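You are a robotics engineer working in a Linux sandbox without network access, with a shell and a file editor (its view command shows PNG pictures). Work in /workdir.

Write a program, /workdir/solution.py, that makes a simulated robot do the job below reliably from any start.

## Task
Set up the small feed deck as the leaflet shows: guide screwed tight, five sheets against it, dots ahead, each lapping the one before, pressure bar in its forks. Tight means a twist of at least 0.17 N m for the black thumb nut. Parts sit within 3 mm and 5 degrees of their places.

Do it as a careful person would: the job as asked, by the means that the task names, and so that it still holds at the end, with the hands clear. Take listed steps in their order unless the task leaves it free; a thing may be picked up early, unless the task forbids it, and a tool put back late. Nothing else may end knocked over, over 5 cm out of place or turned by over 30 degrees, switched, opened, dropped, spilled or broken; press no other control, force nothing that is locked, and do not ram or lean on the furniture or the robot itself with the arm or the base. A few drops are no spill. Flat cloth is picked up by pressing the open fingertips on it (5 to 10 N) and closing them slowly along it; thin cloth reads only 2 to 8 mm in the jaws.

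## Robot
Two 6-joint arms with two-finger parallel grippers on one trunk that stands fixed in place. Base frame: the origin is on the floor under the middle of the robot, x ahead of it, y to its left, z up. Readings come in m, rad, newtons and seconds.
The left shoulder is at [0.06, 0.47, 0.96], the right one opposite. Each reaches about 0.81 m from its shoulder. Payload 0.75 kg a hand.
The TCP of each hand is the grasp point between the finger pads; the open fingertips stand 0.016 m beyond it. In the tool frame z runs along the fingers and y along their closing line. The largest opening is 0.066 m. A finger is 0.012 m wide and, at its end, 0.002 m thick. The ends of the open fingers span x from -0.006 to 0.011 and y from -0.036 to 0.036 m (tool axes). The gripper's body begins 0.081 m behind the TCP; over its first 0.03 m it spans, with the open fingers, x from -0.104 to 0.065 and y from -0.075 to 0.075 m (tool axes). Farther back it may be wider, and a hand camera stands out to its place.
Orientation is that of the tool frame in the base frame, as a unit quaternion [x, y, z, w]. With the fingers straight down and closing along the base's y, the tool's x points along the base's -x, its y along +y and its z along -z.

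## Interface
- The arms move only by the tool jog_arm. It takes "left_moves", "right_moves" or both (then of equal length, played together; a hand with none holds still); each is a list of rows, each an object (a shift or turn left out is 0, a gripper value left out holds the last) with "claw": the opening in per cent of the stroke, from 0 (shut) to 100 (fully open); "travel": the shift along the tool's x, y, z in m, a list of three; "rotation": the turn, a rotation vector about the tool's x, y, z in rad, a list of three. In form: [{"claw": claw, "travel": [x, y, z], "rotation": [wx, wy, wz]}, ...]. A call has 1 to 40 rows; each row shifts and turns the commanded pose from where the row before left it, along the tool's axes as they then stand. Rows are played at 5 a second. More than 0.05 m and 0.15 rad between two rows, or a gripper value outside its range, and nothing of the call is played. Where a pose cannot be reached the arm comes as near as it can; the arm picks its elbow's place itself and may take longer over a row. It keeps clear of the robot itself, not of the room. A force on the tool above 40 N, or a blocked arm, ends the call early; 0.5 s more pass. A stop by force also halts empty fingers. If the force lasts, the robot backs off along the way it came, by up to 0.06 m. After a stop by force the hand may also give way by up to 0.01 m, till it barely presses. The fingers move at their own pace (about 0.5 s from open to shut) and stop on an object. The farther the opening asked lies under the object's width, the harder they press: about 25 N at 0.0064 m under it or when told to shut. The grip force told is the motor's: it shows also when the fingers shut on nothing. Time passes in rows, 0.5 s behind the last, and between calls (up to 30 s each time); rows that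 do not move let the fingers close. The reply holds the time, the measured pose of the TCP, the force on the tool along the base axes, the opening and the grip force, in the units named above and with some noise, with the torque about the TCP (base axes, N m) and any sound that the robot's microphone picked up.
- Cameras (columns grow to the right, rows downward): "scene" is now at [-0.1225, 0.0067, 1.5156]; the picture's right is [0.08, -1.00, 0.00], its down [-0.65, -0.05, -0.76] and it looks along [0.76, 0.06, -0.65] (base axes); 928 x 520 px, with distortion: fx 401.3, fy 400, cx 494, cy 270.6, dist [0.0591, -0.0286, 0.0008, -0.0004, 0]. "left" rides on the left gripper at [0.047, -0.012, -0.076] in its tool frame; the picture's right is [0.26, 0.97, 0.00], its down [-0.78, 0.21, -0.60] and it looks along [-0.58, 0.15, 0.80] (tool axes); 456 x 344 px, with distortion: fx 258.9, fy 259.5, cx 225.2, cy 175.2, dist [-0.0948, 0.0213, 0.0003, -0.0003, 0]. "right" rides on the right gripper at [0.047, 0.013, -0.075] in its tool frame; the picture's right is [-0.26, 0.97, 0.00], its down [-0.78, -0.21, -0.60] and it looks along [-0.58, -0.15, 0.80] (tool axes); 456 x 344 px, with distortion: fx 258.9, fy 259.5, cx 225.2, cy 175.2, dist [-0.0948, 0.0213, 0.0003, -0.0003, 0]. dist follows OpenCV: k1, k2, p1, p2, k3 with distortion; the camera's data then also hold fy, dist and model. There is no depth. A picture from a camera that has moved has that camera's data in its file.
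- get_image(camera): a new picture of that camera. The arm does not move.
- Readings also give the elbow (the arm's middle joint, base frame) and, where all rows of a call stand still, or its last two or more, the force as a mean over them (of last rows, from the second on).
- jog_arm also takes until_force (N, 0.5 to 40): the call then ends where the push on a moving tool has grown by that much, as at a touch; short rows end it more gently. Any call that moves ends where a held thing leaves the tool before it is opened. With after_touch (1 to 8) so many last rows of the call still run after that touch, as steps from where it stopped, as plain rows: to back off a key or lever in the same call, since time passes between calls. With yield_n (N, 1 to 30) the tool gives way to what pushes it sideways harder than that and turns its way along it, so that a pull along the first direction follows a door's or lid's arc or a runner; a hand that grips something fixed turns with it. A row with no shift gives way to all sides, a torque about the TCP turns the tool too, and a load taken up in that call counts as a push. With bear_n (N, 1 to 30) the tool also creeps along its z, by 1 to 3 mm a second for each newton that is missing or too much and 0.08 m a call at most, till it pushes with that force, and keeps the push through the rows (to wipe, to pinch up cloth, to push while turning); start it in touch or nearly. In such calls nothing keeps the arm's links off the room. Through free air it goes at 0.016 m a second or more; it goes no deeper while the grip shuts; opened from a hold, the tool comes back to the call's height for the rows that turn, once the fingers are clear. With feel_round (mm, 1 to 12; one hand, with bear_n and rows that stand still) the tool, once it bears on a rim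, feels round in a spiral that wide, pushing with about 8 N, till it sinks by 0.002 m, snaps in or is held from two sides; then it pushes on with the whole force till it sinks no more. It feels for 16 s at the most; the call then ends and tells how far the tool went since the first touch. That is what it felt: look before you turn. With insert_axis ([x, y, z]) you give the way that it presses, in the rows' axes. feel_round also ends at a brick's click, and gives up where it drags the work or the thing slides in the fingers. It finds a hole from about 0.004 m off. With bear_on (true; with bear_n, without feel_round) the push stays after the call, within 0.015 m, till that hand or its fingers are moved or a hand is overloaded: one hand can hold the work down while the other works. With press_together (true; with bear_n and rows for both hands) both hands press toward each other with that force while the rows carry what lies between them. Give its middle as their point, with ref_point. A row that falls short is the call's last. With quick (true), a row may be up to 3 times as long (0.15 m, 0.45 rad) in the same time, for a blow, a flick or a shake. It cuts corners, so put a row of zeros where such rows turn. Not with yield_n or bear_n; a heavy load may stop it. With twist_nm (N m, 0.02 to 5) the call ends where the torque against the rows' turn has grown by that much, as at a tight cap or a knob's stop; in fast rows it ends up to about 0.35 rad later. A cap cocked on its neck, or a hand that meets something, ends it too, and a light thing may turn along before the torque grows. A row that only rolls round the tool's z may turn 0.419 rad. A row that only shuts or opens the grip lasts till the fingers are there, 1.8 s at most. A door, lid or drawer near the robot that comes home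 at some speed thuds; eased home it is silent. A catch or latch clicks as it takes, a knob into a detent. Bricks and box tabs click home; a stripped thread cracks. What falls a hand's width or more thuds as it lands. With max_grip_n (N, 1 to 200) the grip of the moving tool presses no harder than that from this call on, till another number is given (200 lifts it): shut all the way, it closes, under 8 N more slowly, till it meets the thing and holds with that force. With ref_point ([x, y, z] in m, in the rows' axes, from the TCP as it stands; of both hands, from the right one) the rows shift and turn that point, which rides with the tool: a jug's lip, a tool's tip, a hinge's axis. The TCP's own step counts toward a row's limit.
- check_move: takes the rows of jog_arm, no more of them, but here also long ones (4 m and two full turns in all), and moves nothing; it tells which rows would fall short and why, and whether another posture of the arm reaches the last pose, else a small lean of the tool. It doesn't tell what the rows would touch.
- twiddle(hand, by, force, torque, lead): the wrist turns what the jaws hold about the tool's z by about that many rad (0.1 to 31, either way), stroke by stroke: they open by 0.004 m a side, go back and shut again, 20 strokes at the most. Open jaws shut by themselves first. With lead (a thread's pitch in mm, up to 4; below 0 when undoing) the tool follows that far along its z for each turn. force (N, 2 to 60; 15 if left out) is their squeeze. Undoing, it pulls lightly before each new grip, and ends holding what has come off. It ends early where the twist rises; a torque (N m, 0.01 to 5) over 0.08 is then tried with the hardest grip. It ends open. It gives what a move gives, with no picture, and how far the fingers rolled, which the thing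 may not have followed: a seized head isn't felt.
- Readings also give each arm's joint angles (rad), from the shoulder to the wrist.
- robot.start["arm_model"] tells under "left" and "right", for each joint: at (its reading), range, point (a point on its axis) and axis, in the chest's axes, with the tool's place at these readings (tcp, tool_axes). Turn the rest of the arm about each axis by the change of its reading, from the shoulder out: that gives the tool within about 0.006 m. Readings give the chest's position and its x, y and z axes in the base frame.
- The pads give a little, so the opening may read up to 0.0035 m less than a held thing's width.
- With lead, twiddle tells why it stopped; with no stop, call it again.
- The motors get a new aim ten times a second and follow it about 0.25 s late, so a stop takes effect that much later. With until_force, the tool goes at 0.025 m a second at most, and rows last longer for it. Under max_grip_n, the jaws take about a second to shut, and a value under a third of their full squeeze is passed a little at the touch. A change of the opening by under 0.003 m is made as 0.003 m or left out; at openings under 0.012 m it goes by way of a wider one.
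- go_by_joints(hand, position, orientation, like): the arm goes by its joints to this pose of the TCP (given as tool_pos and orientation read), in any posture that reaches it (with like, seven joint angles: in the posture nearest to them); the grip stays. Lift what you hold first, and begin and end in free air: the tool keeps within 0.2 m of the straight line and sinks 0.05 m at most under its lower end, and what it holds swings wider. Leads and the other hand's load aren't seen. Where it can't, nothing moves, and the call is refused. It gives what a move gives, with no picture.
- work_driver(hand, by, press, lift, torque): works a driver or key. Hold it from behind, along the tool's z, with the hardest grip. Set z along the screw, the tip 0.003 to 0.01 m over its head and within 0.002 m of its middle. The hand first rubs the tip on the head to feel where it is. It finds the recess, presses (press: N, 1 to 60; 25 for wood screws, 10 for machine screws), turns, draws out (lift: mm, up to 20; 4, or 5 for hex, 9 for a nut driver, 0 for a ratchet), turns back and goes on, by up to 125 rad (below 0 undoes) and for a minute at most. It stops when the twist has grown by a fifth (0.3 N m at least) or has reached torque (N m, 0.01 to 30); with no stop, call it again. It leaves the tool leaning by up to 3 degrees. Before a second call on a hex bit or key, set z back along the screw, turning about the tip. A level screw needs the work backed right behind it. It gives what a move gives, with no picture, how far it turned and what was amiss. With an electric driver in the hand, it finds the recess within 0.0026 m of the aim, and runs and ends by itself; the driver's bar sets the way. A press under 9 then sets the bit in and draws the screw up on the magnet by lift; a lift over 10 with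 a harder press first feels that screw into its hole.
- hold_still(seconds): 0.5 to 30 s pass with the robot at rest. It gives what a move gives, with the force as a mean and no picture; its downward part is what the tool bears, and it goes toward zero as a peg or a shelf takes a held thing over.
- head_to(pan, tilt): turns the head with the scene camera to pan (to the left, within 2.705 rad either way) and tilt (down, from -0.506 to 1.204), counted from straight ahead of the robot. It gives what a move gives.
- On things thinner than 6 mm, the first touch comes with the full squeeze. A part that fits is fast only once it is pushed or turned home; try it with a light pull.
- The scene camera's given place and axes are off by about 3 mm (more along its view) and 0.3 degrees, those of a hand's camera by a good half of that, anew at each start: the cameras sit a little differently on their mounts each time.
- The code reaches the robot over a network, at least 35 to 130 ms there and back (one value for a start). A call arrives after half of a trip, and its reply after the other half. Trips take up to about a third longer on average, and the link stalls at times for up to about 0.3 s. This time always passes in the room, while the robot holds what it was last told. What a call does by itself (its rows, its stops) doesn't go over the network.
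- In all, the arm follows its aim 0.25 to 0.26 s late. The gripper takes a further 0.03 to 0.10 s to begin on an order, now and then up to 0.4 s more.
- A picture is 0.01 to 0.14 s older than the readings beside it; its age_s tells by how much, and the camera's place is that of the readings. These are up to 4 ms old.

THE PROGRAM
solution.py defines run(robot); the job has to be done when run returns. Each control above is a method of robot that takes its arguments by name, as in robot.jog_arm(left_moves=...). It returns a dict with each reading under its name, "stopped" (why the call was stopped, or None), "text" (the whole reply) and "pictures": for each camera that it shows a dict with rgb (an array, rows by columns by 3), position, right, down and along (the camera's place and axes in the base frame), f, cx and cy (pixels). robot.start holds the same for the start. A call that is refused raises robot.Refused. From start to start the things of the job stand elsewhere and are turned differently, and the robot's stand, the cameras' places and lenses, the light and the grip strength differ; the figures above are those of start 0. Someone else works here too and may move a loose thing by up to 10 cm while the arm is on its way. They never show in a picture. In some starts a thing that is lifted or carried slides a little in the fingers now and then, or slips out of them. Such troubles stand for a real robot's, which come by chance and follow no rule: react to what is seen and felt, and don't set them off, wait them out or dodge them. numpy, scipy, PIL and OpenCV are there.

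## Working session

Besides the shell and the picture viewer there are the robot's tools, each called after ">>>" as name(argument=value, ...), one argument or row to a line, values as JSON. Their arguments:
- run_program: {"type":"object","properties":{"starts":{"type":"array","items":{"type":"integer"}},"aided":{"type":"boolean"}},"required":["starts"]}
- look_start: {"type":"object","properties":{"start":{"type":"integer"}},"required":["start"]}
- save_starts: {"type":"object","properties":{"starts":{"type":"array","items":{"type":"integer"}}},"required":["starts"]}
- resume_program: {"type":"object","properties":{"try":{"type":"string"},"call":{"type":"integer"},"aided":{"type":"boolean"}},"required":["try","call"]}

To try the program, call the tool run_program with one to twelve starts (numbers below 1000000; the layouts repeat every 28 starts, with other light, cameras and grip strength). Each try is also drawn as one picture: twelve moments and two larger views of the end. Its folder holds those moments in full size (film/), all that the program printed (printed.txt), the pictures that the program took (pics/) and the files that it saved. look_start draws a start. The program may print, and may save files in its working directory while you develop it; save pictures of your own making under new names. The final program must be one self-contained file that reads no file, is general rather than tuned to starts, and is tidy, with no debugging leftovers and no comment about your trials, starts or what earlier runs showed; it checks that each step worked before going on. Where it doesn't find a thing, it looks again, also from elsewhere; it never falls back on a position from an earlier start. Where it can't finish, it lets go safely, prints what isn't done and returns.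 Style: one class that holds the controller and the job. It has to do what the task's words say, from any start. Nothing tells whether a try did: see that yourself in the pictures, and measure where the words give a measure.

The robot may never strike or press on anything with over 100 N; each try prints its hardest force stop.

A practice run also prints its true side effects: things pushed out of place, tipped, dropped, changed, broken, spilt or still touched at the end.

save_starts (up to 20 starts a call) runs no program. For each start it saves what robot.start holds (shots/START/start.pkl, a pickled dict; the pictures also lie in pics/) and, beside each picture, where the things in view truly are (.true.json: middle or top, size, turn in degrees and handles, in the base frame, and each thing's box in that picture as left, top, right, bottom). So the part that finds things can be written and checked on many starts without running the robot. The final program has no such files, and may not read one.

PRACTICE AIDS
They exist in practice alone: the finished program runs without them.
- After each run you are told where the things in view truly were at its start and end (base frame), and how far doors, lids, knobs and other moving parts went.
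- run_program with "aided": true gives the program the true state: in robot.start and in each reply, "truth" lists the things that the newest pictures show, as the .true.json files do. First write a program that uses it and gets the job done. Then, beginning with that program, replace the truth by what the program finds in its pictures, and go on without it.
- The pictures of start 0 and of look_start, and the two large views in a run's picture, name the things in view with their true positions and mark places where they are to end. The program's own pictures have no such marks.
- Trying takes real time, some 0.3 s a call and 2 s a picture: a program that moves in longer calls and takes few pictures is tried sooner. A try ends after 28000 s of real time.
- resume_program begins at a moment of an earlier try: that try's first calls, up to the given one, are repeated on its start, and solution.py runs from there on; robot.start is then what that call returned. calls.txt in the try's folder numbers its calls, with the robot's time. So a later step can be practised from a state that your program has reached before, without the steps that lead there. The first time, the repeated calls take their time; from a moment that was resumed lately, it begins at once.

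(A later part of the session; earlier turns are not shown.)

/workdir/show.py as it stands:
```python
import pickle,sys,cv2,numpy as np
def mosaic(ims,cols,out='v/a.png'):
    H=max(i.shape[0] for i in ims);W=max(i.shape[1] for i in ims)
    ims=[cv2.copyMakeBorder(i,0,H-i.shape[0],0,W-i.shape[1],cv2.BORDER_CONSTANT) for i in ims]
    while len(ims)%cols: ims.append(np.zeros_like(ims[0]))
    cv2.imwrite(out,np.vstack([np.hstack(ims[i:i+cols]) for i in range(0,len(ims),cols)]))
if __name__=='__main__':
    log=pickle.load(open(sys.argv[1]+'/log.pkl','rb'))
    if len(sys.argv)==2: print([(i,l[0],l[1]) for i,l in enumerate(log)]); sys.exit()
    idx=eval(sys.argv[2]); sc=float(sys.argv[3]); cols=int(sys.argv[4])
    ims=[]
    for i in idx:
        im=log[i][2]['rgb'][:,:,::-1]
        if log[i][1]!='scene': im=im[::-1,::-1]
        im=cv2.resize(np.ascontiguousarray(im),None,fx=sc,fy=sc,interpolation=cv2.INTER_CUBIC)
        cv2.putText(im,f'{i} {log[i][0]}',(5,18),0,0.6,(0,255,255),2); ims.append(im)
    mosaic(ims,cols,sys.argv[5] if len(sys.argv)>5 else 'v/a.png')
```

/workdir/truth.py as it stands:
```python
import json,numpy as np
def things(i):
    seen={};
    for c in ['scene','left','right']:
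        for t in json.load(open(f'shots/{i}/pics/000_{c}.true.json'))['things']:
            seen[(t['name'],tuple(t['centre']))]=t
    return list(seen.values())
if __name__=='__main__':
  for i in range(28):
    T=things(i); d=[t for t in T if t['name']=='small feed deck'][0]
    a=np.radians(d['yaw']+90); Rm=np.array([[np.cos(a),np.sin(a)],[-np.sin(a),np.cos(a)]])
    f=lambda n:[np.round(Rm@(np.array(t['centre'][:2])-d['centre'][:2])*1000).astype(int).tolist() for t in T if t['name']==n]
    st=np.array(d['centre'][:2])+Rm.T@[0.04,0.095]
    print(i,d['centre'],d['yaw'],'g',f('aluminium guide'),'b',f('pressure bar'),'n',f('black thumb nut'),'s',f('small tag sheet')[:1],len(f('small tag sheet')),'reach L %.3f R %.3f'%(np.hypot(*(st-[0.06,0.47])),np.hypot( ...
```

View /workdir/v/a.png

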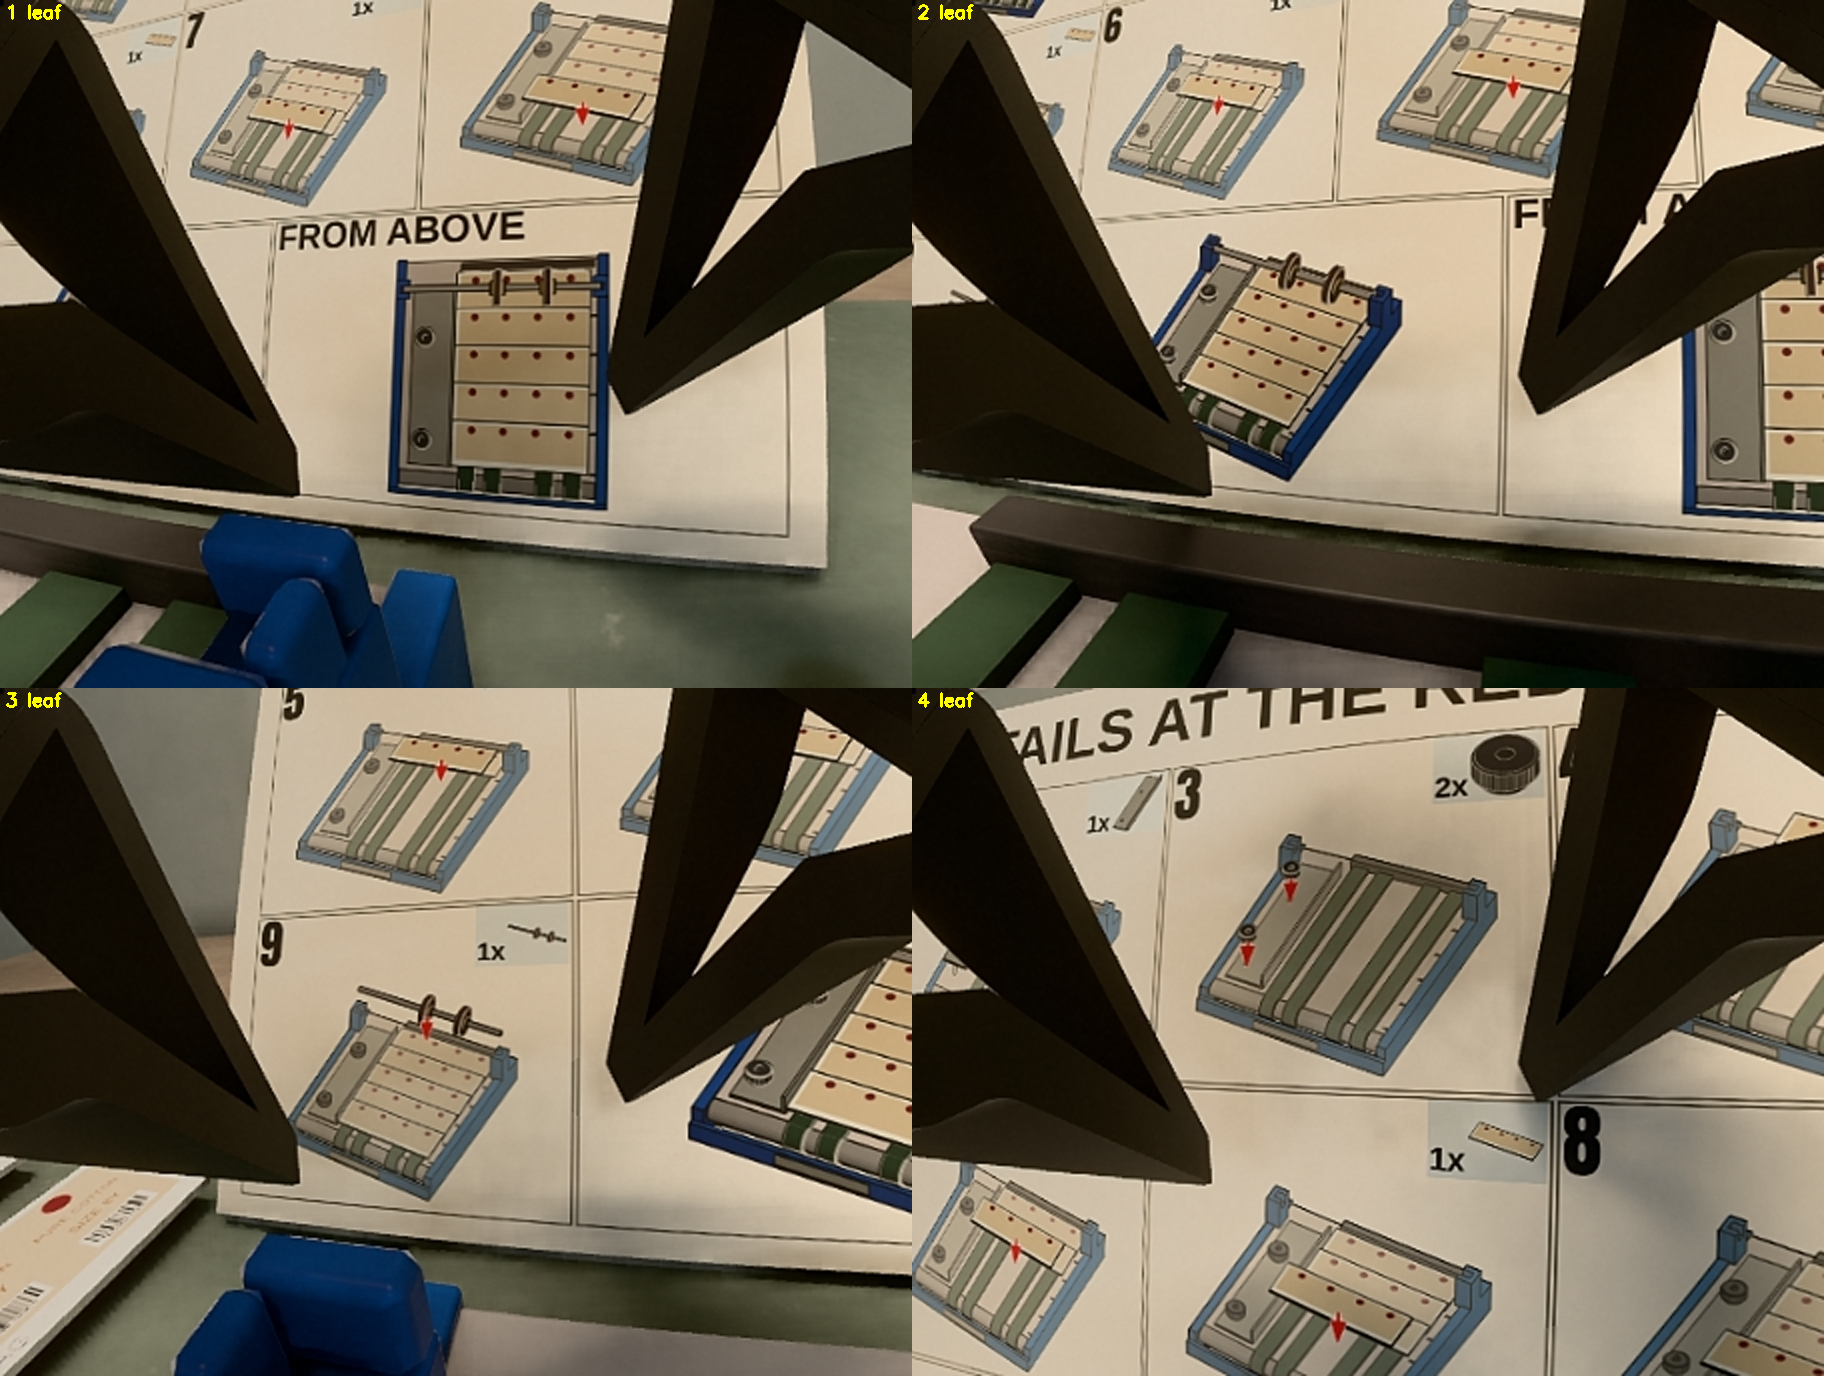

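View /workdir/v/b.png

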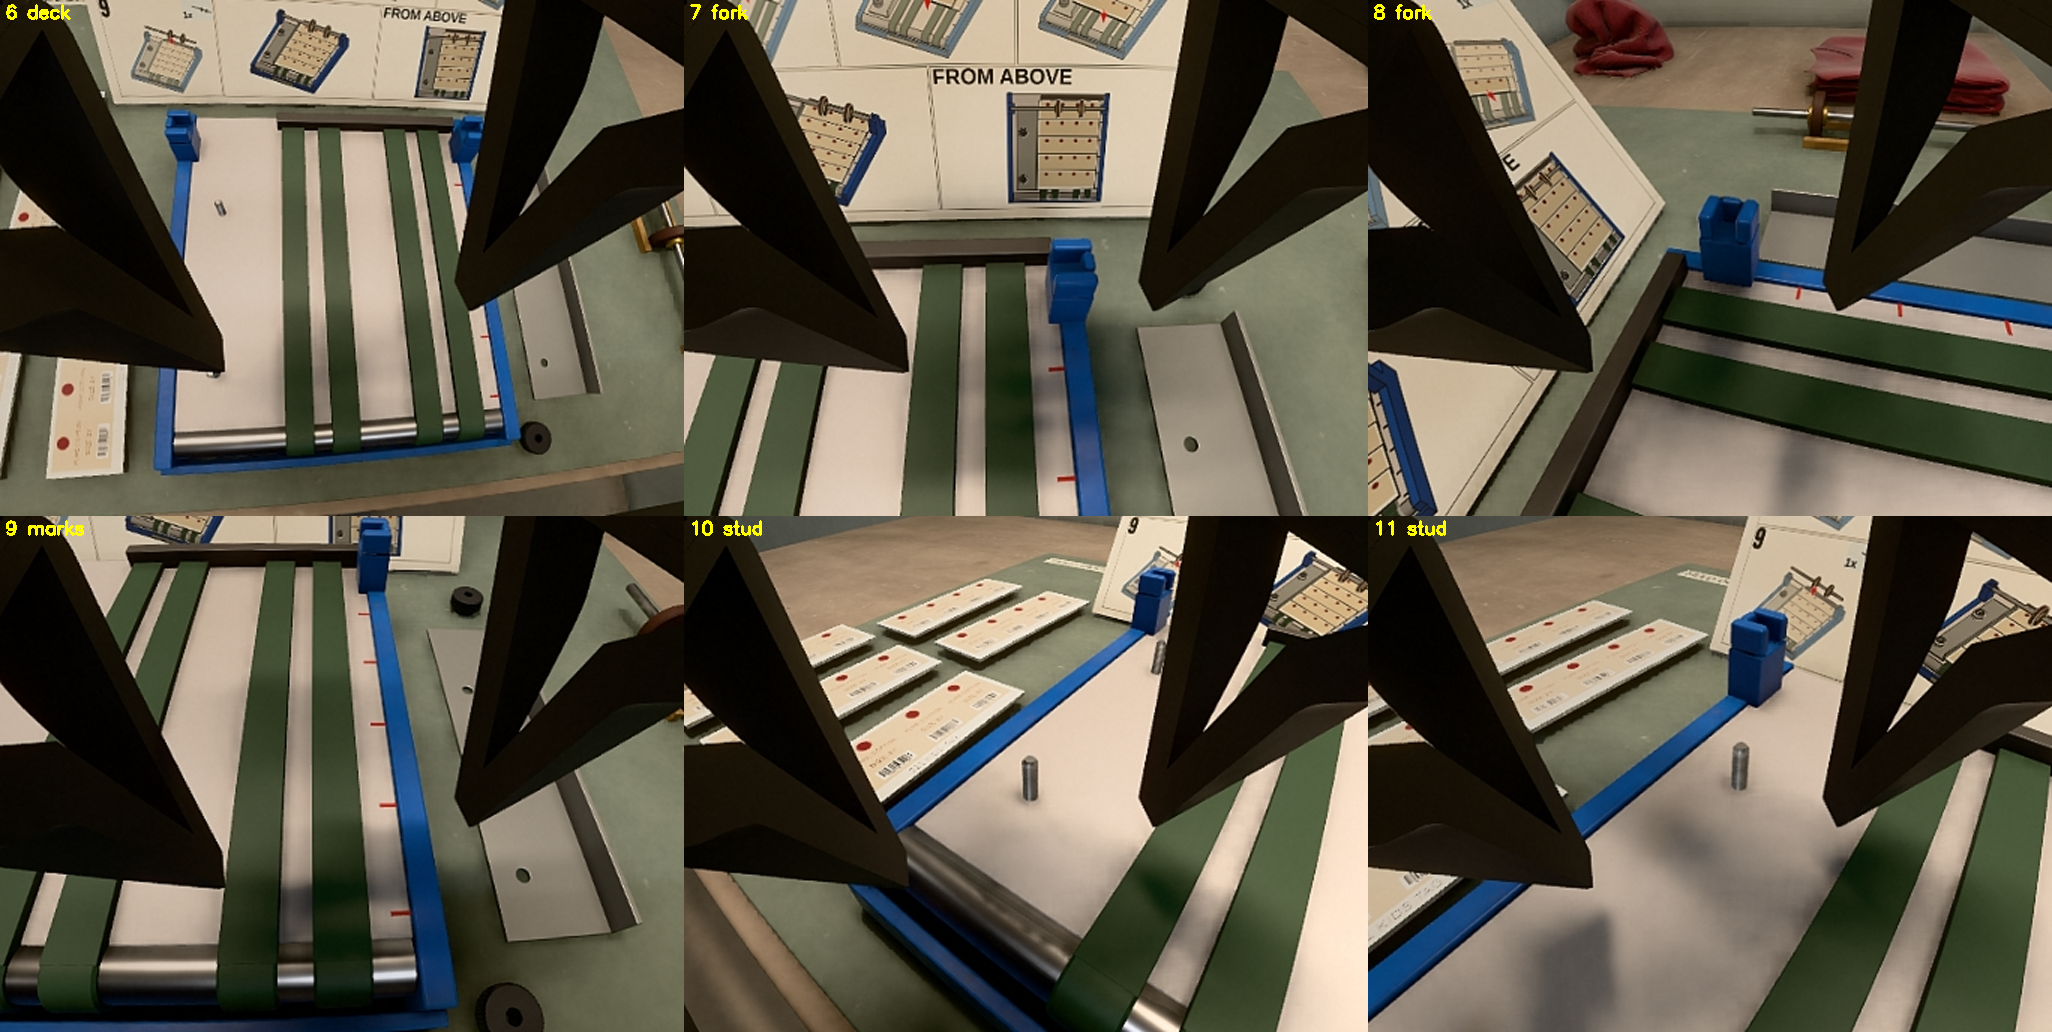

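View /workdir/v/c.png

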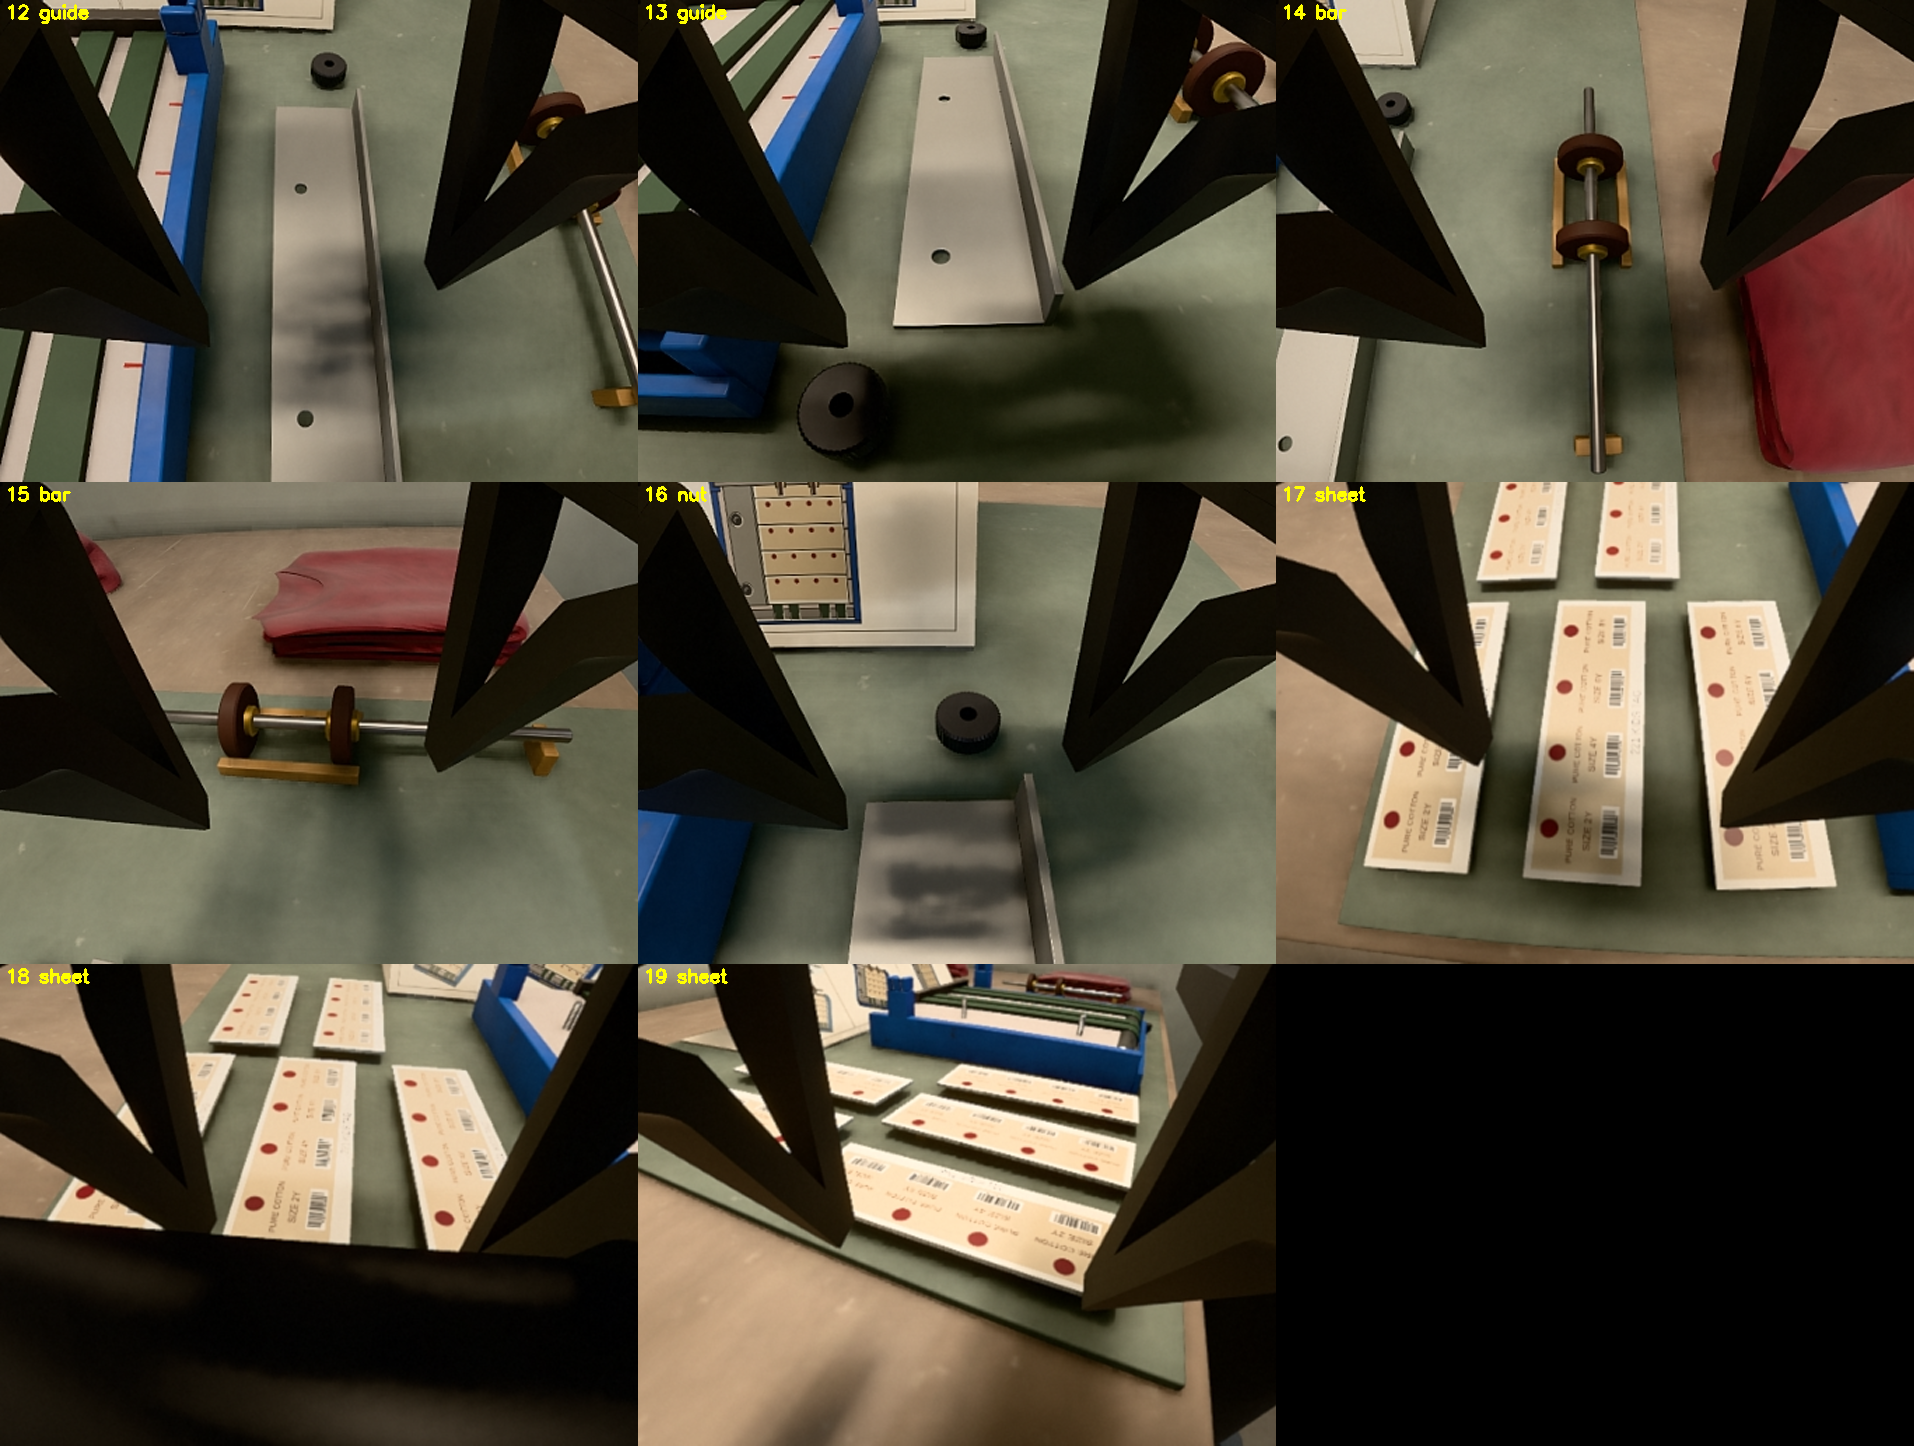

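```bash
cd /workdir
cat > vis.py <<'EOF'
import numpy as np,cv2,pickle
from scipy.spatial.transform import Rotation as R
np.set_printoptions(suppress=True,precision=4,linewidth=200)
def campose(p):
    M=np.array([p['right'],p['down'],p['along']]).T
    u,s,vt=np.linalg.svd(M); return np.array(p['position'],float),u@vt
def proj(p,X,pose=None):
    c,M=pose or campose(p)
    Y=(np.asarray(X,float)-c)@M
    x=Y[...,0]/Y[...,2];y=Y[...,1]/Y[...,2]
    k1,k2,p1,p2,k3=p['dist'];r=x*x+y*y
    d=1+k1*r+k2*r*r+k3*r**3
    return np.stack([p['f']*(x*d+2*p1*x*y+p2*(r+2*x*x))+p['cx'],p['fy']*(y*d+p1*(r+2*y*y)+2*p2*x*y)+p['cy']],-1)
def rect(p,o,ex,ey,xr,yr,res,pose=None):
    # picture with ex up, ey to the left
    xs=np.arange(xr[1],xr[0],-res);ys=np.arange(yr[1],yr[0],-res)
    X=np.array(o)+xs[:,None,None]*np.array(ex)+ys[None,:,None]*np.array(ey)
    uv=proj(p,X,pose).astype(np.float32)
    im=cv2.remap(p['rgb'][:,:,::-1].copy(),uv[...,0],uv[...,1],cv2.INTER_CUBIC)
    return im
def grid(im,xr,yr,res,step=0.02):
    for x in np.arange(np.ceil(xr[0]/step)*step,xr[1],step):
        v=int(round((xr[1]-x)/res)); cv2.line(im,(0,v),(12,v),(0,255,255),1); cv2.putText(im,'%d'%round(x*1000),(13,v+4),0,0.35,(0,255,255),1)
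        for y in np.arange(np.ceil(yr[0]/step)*step,yr[1],step):
            cv2.circle(im,(int(round((yr[1]-y)/res)),v),1,(255,0,255),-1)
    for y in np.arange(np.ceil(yr[0]/step)*step,yr[1],step):
        u=int(round((yr[1]-y)/res)); cv2.line(im,(u,0),(u,10),(0,255,255),1); cv2.putText(im,'%d'%round(y*1000),(u-10,22),0,0.35,(0,255,255),1)
    return im
EOF
python3 -c "
from vis import *
from show import mosaic
log=pickle.load(open('runs/005_start10/log.pkl','rb'))
o=np.array([0.377,-0.1,0.736+0.036])
ims=[grid(rect(log[i][2],o,[1,0,0],[0,1,0],(-0.17,0.19),(-0.16,0.16),0.0004),(-0.17,0.19),(-0.16,0.16),0.0004) for i in (0,6)]
mosaic(ims,2)
cv2.imwrite('v/b.png',log[0][2]['rgb'][:,:,::-1])
"
```

```text
(no output)
```

View /workdir/v/a.png

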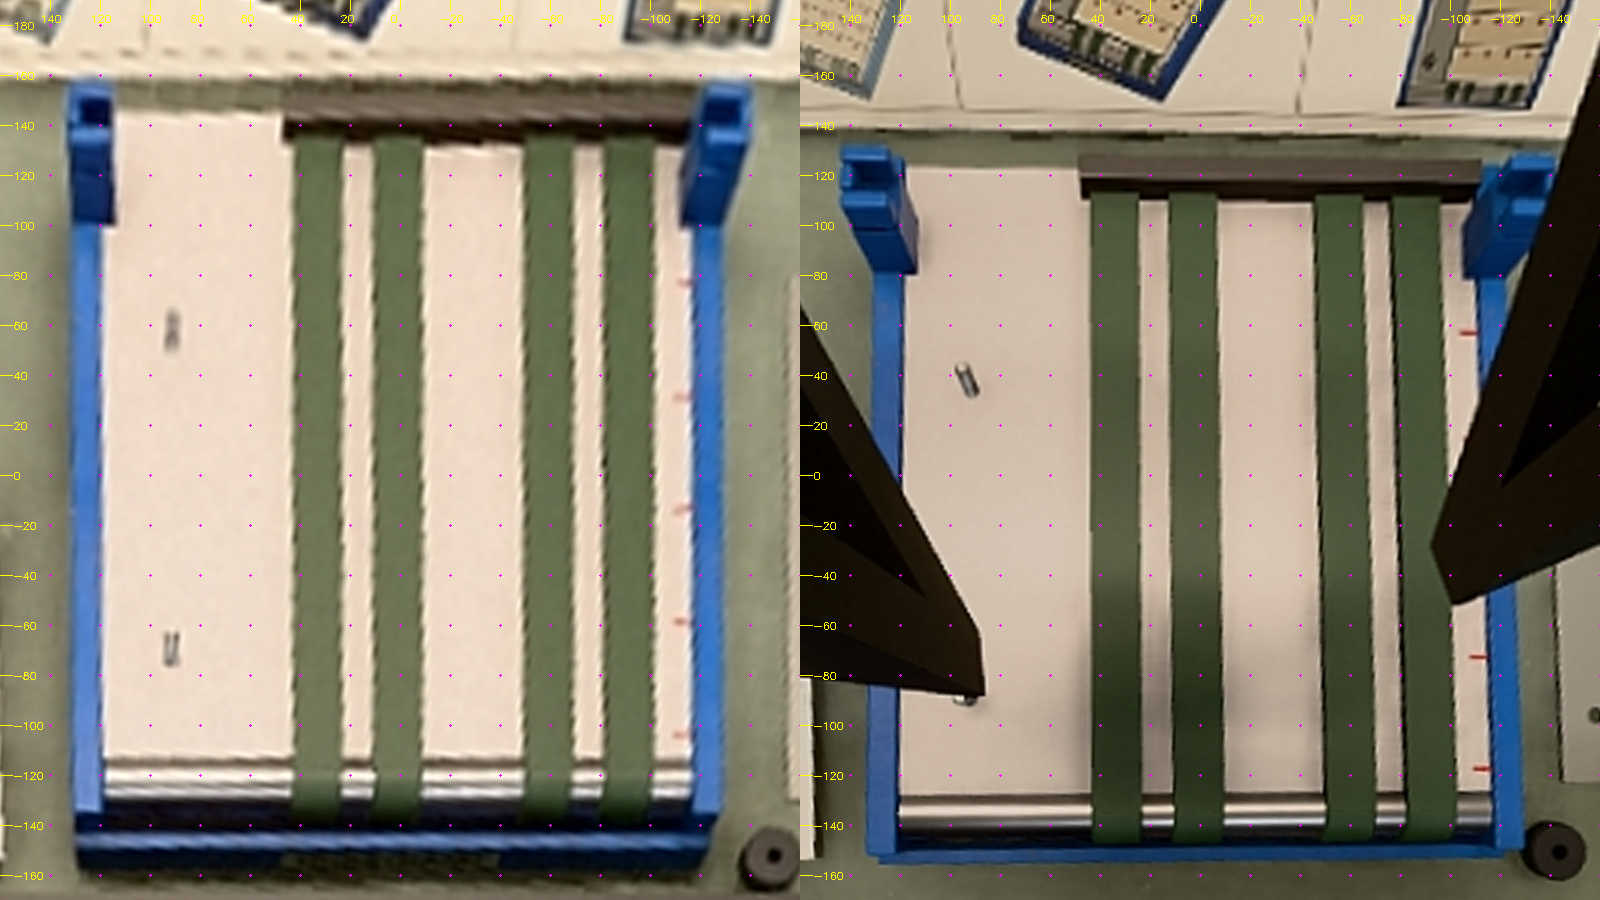

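View /workdir/v/b.png

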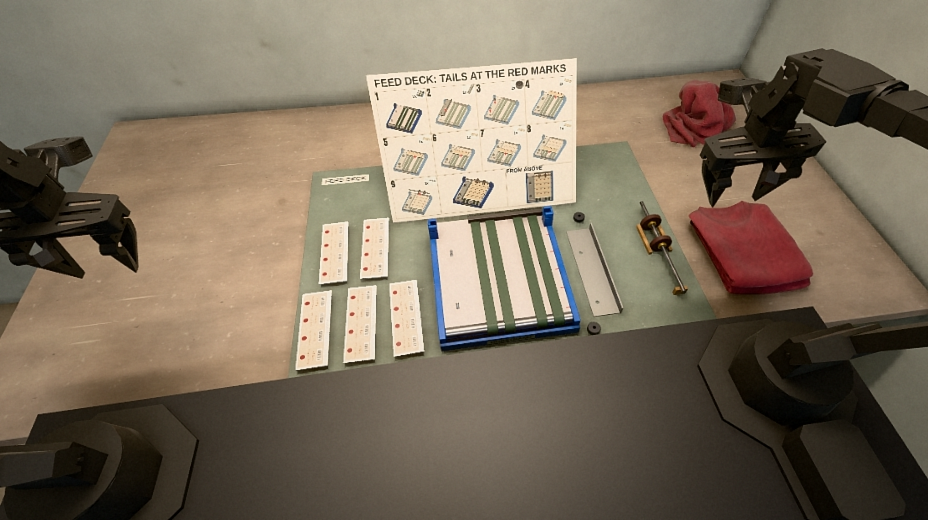

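```bash
cd /workdir; cat > base.py <<'EOF'
import numpy as np, time, pickle
from scipy.spatial.transform import Rotation as R
import cv2
np.set_printoptions(suppress=True,precision=4,linewidth=200)
def pose(r,h): return np.array(r[h+'_tool_pos']), R.from_quat(r[h+'_orientation']).as_matrix()
DOWN=np.diag([-1.,1,-1])
SH={'left':np.array([0.06,0.47,0.96]),'right':np.array([0.06,-0.47,0.96])}
SG={'left':-1,'right':1}
def rot(ax,deg): return R.from_euler(ax,deg,degrees=True).as_matrix()
def Rz(a): c,s=np.cos(a),np.sin(a); return np.array([[c,-s,0],[s,c,0],[0,0,1]])
def Ry(a): c,s=np.cos(a),np.sin(a); return np.array([[c,0,s],[0,1,0],[-s,0,c]])
def fk(h,q):
    s=SG[h]; A=Rz(s*q[0])@Ry(q[1]); B=A@Ry(q[2]); M=B@Rz(s*q[3])@Ry(q[4])@Rz(s*q[5])
    return SH[h]+A@[0.06,0,0.3]+0.3*B[:,2]+0.2*M[:,2],M
def ik(h,p,M):
    s=SG[h]; w=np.array(p)-0.2*M[:,2]-SH[h]; az=np.arctan2(w[1],w[0]); d=np.linalg.norm(w); a=np.hypot(0.3,0.06); o=np.arctan2(0.06,0.3)
    e=np.arccos(np.clip((d*d-a*a-0.09)/(2*a*0.3),-1,1))
    q2=np.arctan2(np.hypot(w[0],w[1]),w[2])-np.arctan2(0.3*np.sin(e),a+0.3*np.cos(e))-o; q3=e+o
    W=(Rz(az)@Ry(q2+q3)).T@M
    return np.array([s*az,q2,q3,s*np.arctan2(W[1,2],W[0,2]),np.arccos(np.clip(W[2,2],-1,1)),s*np.arctan2(W[2,1],-W[2,0])])
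def joints(r,h): return np.delete(r[h+'_joint angles'],2)
def reach(h,p,Rm): return np.linalg.norm(np.array(p)-0.2*Rm[:,2]-SH[h])
class C:
    def __init__(s,robot):
        s.robot=robot; s.r=robot.start; s.log=[]; s.moves=[]
        s.cmd={h:pose(s.r,h) for h in SH}
    def rows(s,h,p,Rm,step=0.04,n=None):
        p0,R0=s.cmd[h]
        w=R.from_matrix(R0.T@Rm).as_rotvec()
        n=n or int(max(1,np.ceil(np.linalg.norm(p-p0)/step),np.ceil(np.linalg.norm(w)/0.13)))
        out=[];Rc=R0
        for i in range(n):
            out.append({'travel':(Rc.T@(p-p0)/n).tolist(),'rotation':(w/n).tolist()})
            Rc=Rc@R.from_rotvec(w/n).as_matrix()
        s.cmd[h]=(p,Rm)
        return out
    def go(s,h,p,Rm,step=0.04,say=False,still=0,**kw):
        p=np.array(p,float)
        rows=s.rows(h,p,Rm,step)+[{'travel':[0,0,0]}]*still
        s.r=s.robot.jog_arm(**{h+'_moves':rows},**kw)
        q,Q=pose(s.r,h)
        s.moves.append((h,p,Rm,{k:v for k,v in s.r.items() if k not in('pictures','truth')}))
        if say or s.r['stopped']: print(h,'t',s.r['time_s'],'cmd',np.round(p,4),'reach %.3f'%reach(h,p,Rm),'err',np.round((q-p)*1000,1),'rot',np.round(np.degrees(R.from_matrix(Q@Rm.T).as_rotvec()),2),s.r[h+'_wrist_force'],s.r['stopped'])
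    def claw(s,h,w,**kw):
        s.r=s.robot.jog_arm(**{h+'_moves':[{'claw':float(np.clip(w/0.066*100,0,100))}]},**kw)
        print('claw',w,s.r[h+'_gripper_width'],s.r[h+'_gripper_force'])
    def pic(s,h,tag=''):
        r=s.robot.get_image(camera=h); s.log.append((tag,h,r['pictures'][h],{k:v for k,v in s.r.items() if k not in('pictures','text')},r.get('truth')))
        return r['pictures'][h]
    def save(s): pickle.dump(s.log,open('log.pkl','wb')); pickle.dump(s.moves,open('moves.pkl','wb'))
    def cam_pose(s,h,target,dist,pitch,yaw=0,roll=0):
        sg=-SG[h]
        cp=np.array([0.047,-0.012*sg,-0.076]); al=np.array([-0.58,0.15*sg,0.80]); al/=np.linalg.norm(al)
        Rm=rot('z',yaw)@rot('x',roll)@rot('y',pitch-54)@DOWN
        c=np.array(target)-dist*(Rm@al)
        return c-Rm@cp,Rm
    def cam_at(s,h,target,dist,pitch,yaw=0,tag=''):
        p,Rm=s.cam_pose(h,target,dist,pitch,yaw)
        if reach(h,p,Rm)>0.6: print('out of reach',tag,reach(h,p,Rm)); return
        s.go(h,p,Rm,still=2); s.pic(h,tag)
EOF
cat base.py - > solution.py <<'EOF'
def run(robot):
    c=C(robot); rng=np.random.default_rng(1)
    T={t['name']:t for t in robot.start['truth']}
    d=np.array(T['small feed deck']['centre']); d[2]=0.736
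    c.go('left',[0.3,0.45,1.0],DOWN)
    c.go('right',[0.3,-0.45,1.0],DOWN)
    robot.head_to(pan=0,tilt=0.95); c.pic('scene')
    for h in ('right','left'):
        c.go(h,[d[0]-0.05,d[1]-0.1*SG[h],0.9],DOWN)
        n=0
        while n<22:
            tg=d+[rng.uniform(-0.1,0.1),rng.uniform(-0.1,0.1),0.036]
            p,M=c.cam_pose(h,tg,rng.uniform(0.15,0.3),rng.uniform(25,80),rng.uniform(-100,100),rng.uniform(-20,20))
            q=ik(h,p,M)
            if reach(h,p,M)>0.59 or p[2]<0.84 or p[0]>d[0]+0.1 or p[0]<0.3 or abs(q[5])>2.6 or abs(q[3])>1.2 or q[4]>2.0: continue
            if p[2]-0.08*M[2,2]+0.065*M[2,0]<0.86: continue
            p0,M0=c.cmd[h]
            if max(reach(h,p0+(p-p0)*t,M0@R.from_rotvec(R.from_matrix(M0.T@M).as_rotvec()*t).as_matrix()) for t in np.linspace(0,1,10))>0.595: continue
            if np.abs(ik(h,p0,M0)-q).max()>2.0: continue
            c.go(h,p,M,still=2); c.pic(h,'cal'); n+=1
        p,M=c.cmd[h]
        c.go(h,[d[0]-0.05,d[1]-0.1*SG[h],0.9],DOWN)
        c.go(h,[d[0]+0.13,d[1]-0.1*SG[h],0.9],rot('y',-25)@DOWN)
        for w in (0.066,0.054,0.04,0.025,0.01,0.0):
            c.claw(h,w); c.pic(h,'claw')
        c.claw(h,0.066)
        # joint steps
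        c.go(h,[d[0],d[1]-0.05*SG[h],0.88],rot('y',-10)@DOWN)
        q0=ik(h,*c.cmd[h])
        if h=='right':
          for j in range(6):
            for a in (0.03,0.024,0.018,0.012,0.006,0,-0.006,-0.012,-0.03,-0.024,-0.018,-0.012,-0.006,0):
                q=q0.copy(); q[j]+=a; c.go(h,*fk(h,q))
        c.go(h,[0.3,-0.45*SG[h],1.0],DOWN)
    # look at the right hand from the left
    c.go('right',[0.33,-0.05,0.92],DOWN)
    c.go('left',*c.cam_pose('left',[0.33,-0.05,1.0],0.3,5,-79)); c.pic('left','hand')
    c.go('right',[0.33,-0.05,0.92],rot('z',90)@DOWN); c.pic('left','hand')
    c.save()
EOF
```

```text
(no output)
```

>>> run_program(
  starts=[17],
  aided=true,
)

```text
start 17: the program ran to its end; ended at 231 s after 217 calls; force stops 0; side effects: none; picture: runs/006_start17/film.png
truly, at the start (base frame, m): small feed deck middle [0.377, 0.0, 0.774], turned -90.0 degrees; aluminium guide middle [0.372, -0.195, 0.746], turned -90.0 degrees; small tag sheet middle [0.312, 0.19, 0.746], turned 2.0 degrees; small tag sheet middle [0.312, 0.274, 0.746], turned -1.0 degrees; small tag sheet middle [0.312, 0.358, 0.746], turned 1.0 degrees; small tag sheet middle [0.492, 0.248, 0.746], turned -2.0 degrees; small tag sheet middle [0.492, 0.332, 0.746], turned 1.0 degrees; pressure bar middle [0.402, -0.349, 0.758], turned 0.0 degrees; black thumb nut middle [0.471, -0.288, 0.743], turned 28.0 degrees; black thumb nut middle [0.518, -0.182, 0.743], turned -121.0 degrees; feed deck board middle [0.482, 0.0, 0.742], turned -90.0 degrees; feed deck leaflet middle [0.658, 0.0, 0.869], turned -90.0 degrees
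truly, at the end (base frame, m): small feed deck middle [0.377, 0.0, 0.774], turned -90.0 degrees; aluminium guide middle [0.372, -0.195, 0.746], turned -90.0 degrees; small tag sheet middle [0.312, 0.19, 0.746], turned 2.0 degrees; small tag sheet middle [0.312, 0.274, 0.746], turned -1.0 degrees; small tag sheet middle [0.312, 0.358, 0.746], turned 1.0 degrees; small tag sheet middle [0.492, 0.248, 0.746], turned -2.0 degrees; small tag sheet middle [0.492, 0.332, 0.746], turned 1.0 degrees; pressure bar middle [0.402, -0.349, 0.758], turned 0.0 degrees; black thumb nut middle [0.471, -0.288, 0.743], turned 28.0 degrees; black thumb nut middle [0.518, -0.182, 0.743], turned -121.0 degrees; feed deck board middle [0.482, 0.0, 0.742], turned -90.0 degrees; feed deck leaflet middle [0.658, 0.0, 0.869], turned -90.0 degrees
claw 0.066 0.066 0.1
claw 0.054 0.0541 0.0
claw 0.04 0.0399 0.1
claw 0.025 0.025 0.1
claw 0.01 0.01 0.1
claw 0.0 0.0 20.5
claw 0.066 0.066 0.0
claw 0.066 0.066 0.0
claw 0.054 0.0541 0.0
claw 0.04 0.0399 0.1
claw 0.025 0.025 0.1
claw 0.01 0.01 0.0
claw 0.0 0.0 20.3
claw 0.066 0.066 0.0
```

```bash
cd /workdir; python3 -c "
from base import *
mv=pickle.load(open('runs/006_start17/moves.pkl','rb'))
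qp={}
for k,(h,p,M,r) in enumerate(mv):
    qc=ik(h,p,M); qm=joints(r,h); P,Q=pose(r,h); pf,Mf=fk(h,qm)
    if k<14 : print(k,h,'dq',(qc-qp.get(h,qc)).round(2),'err',((qm-qc)*1000).round(0),'ikerr',((ik(h,P,Q)-qm)*1000).round(0),r[h+'_wrist_force'])
    qp[h]=qc
k0=28
for j in range(6):
    print(j,[int(round((joints(mv[k0+j*14+i][3],'right')[j]-ik(*mv[k0-1][:3])[j])*1000)) for i in range(14)],[int(round((ik(*mv[k0+j*14+i][:3])[j]-ik(*mv[k0-1][:3])[j])*1000)) for i in range(14)])
print(ik(*mv[k0-1][:3]))
"; python3 show.py runs/006_start17 "[23,25,27,28,57,58]" 1.4 3
```

```text
0 left dq [0. 0. 0. 0. 0. 0.] err [ 1.  1. -5.  2.  2.  3.] ikerr [-1. -1.  1. -0. -1.  0.] [4.5, -1.2, 1.6]
1 right dq [0. 0. 0. 0. 0. 0.] err [ -8.  15. -15.  14.   0.  -8.] ikerr [-1. -2.  1.  0. -0.  1.] [4.6, 1.7, 1.2]
2 right dq [ 0.86  0.79 -0.62  0.   -0.17  0.86] err [  5. -17.  23.   0.  -8.   0.] ikerr [-1. -3.  4. -1. -4.  1.] [-3.2, -4.9, -0.9]
3 right dq [-0.18  0.02 -0.03  0.36  0.15 -0.72] err [ 4. -7. 10. -3. -8.  7.] ikerr [ 0. -3.  0. -1.  1.  0.] [-4.0, -3.8, -0.8]
4 right dq [ 0.23  0.4  -0.8  -0.02  0.02  1.96] err [-5.  1. -0.  2. -1. -4.] ikerr [ 0. -1. -1. -1.  3.  0.] [-7.7, -11.5, -2.0]
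5 right dq [ 0.14 -0.22  0.68 -0.65 -0.43 -1.87] err [ -8.  22. -16.   4.  13.   3.] ikerr [ 1. -4.  4. -1. -3.  1.] [3.2, 7.1, -1.1]
6 right dq [ 0.06  0.32 -0.61 -0.04  0.65  1.31] err [ -2.   4. -15.  -2.   8. -10.] ikerr [-0. -2.  5. -0. -2. -0.] [-3.8, -10.9, -0.6]
7 right dq [-0.24 -0.48  0.88  0.26 -0.63 -1.21] err [ -1.  16. -14.  -1.   4.   5.] ikerr [ 1. -1.  2. -1. -0.  1.] [3.6, 6.1, -1.4]
8 right dq [-0.13  0.46 -0.87  0.27  0.19  1.64] err [ 5.  0. -5.  3.  6. -4.] ikerr [-1. -2.  3. -2.  0.  2.] [-6.4, -6.0, 0.0]
9 right dq [ 0.4  -0.17  0.36 -0.45 -0.18 -0.32] err [  2.  32. -24.  -4.  12.   7.] ikerr [ 0. -5.  6. -3. -3.  2.] [2.2, 7.9, -2.4]
10 right dq [-0.44  0.26 -0.47  0.6   0.3   0.69] err [ -1.   4. -12.  -3.   6.  -5.] ikerr [ 1. -1. -1. -3.  4.  2.] [-9.7, -8.7, -0.5]
11 right dq [ 0.06 -0.3   0.27 -0.1   0.04 -0.51] err [ -5.  29. -22.   1.   9.   3.] ikerr [-0. -1.  1. -1.  1.  2.] [8.2, 8.8, 0.5]
12 right dq [ 0.16  0.15 -0.02 -0.15 -0.19 -0.83] err [-2.  2. -7. -3. 11.  9.] ikerr [-1. -1.  0. -1.  1.  0.] [-4.2, -5.6, 0.3]
13 right dq [ 0.12 -0.15  0.3  -0.27  0.01 -1.39] err [ -1.  26. -12.  -7.   6.  15.] ikerr [ 0. -2.  1. -1.  1. -0.] [4.4, 7.5, -2.0]
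0 [23, 23, 21, 18, 14, 4, 2, -5, -26, -26, -23, -14, -10, -5] [30, 24, 18, 12, 6, 0, -6, -12, -30, -24, -18, -12, -6, 0]
1 [23, 24, 26, 26, 24, 24, 16, 12, -7, -7, -7, -7, -7, -2] [30, 24, 18, 12, 6, 0, -6, -12, -30, -24, -18, -12, -6, 0]
2 [5, 6, 6, -2, -2, -11, -22, -23, -43, -41, -32, -32, -27, -16] [30, 24, 18, 12, 6, 0, -6, -12, -30, -24, -18, -12, -6, 0]
3 [27, 25, 25, 17, 10, 6, -3, -4, -27, -22, -22, -13, -10, -3] [30, 24, 18, 12, 6, 0, -6, -12, -30, -24, -18, -12, -6, 0]
4 [38, 39, 25, 24, 17, 11, 4, -3, -22, -20, -8, -10, -6, 11] [30, 24, 18, 12, 6, 0, -6, -12, -30, -24, -18, -12, -6, 0]
5 [18, 18, 18, 13, 13, 1, -3, -3, -20, -20, -20, -20, -18, -15] [30, 24, 18, 12, 6, 0, -6, -12, -30, -24, -18, -12, -6, 0]
[ 0.9791  0.611   1.2796 -0.158   1.1575  1.0359]
```

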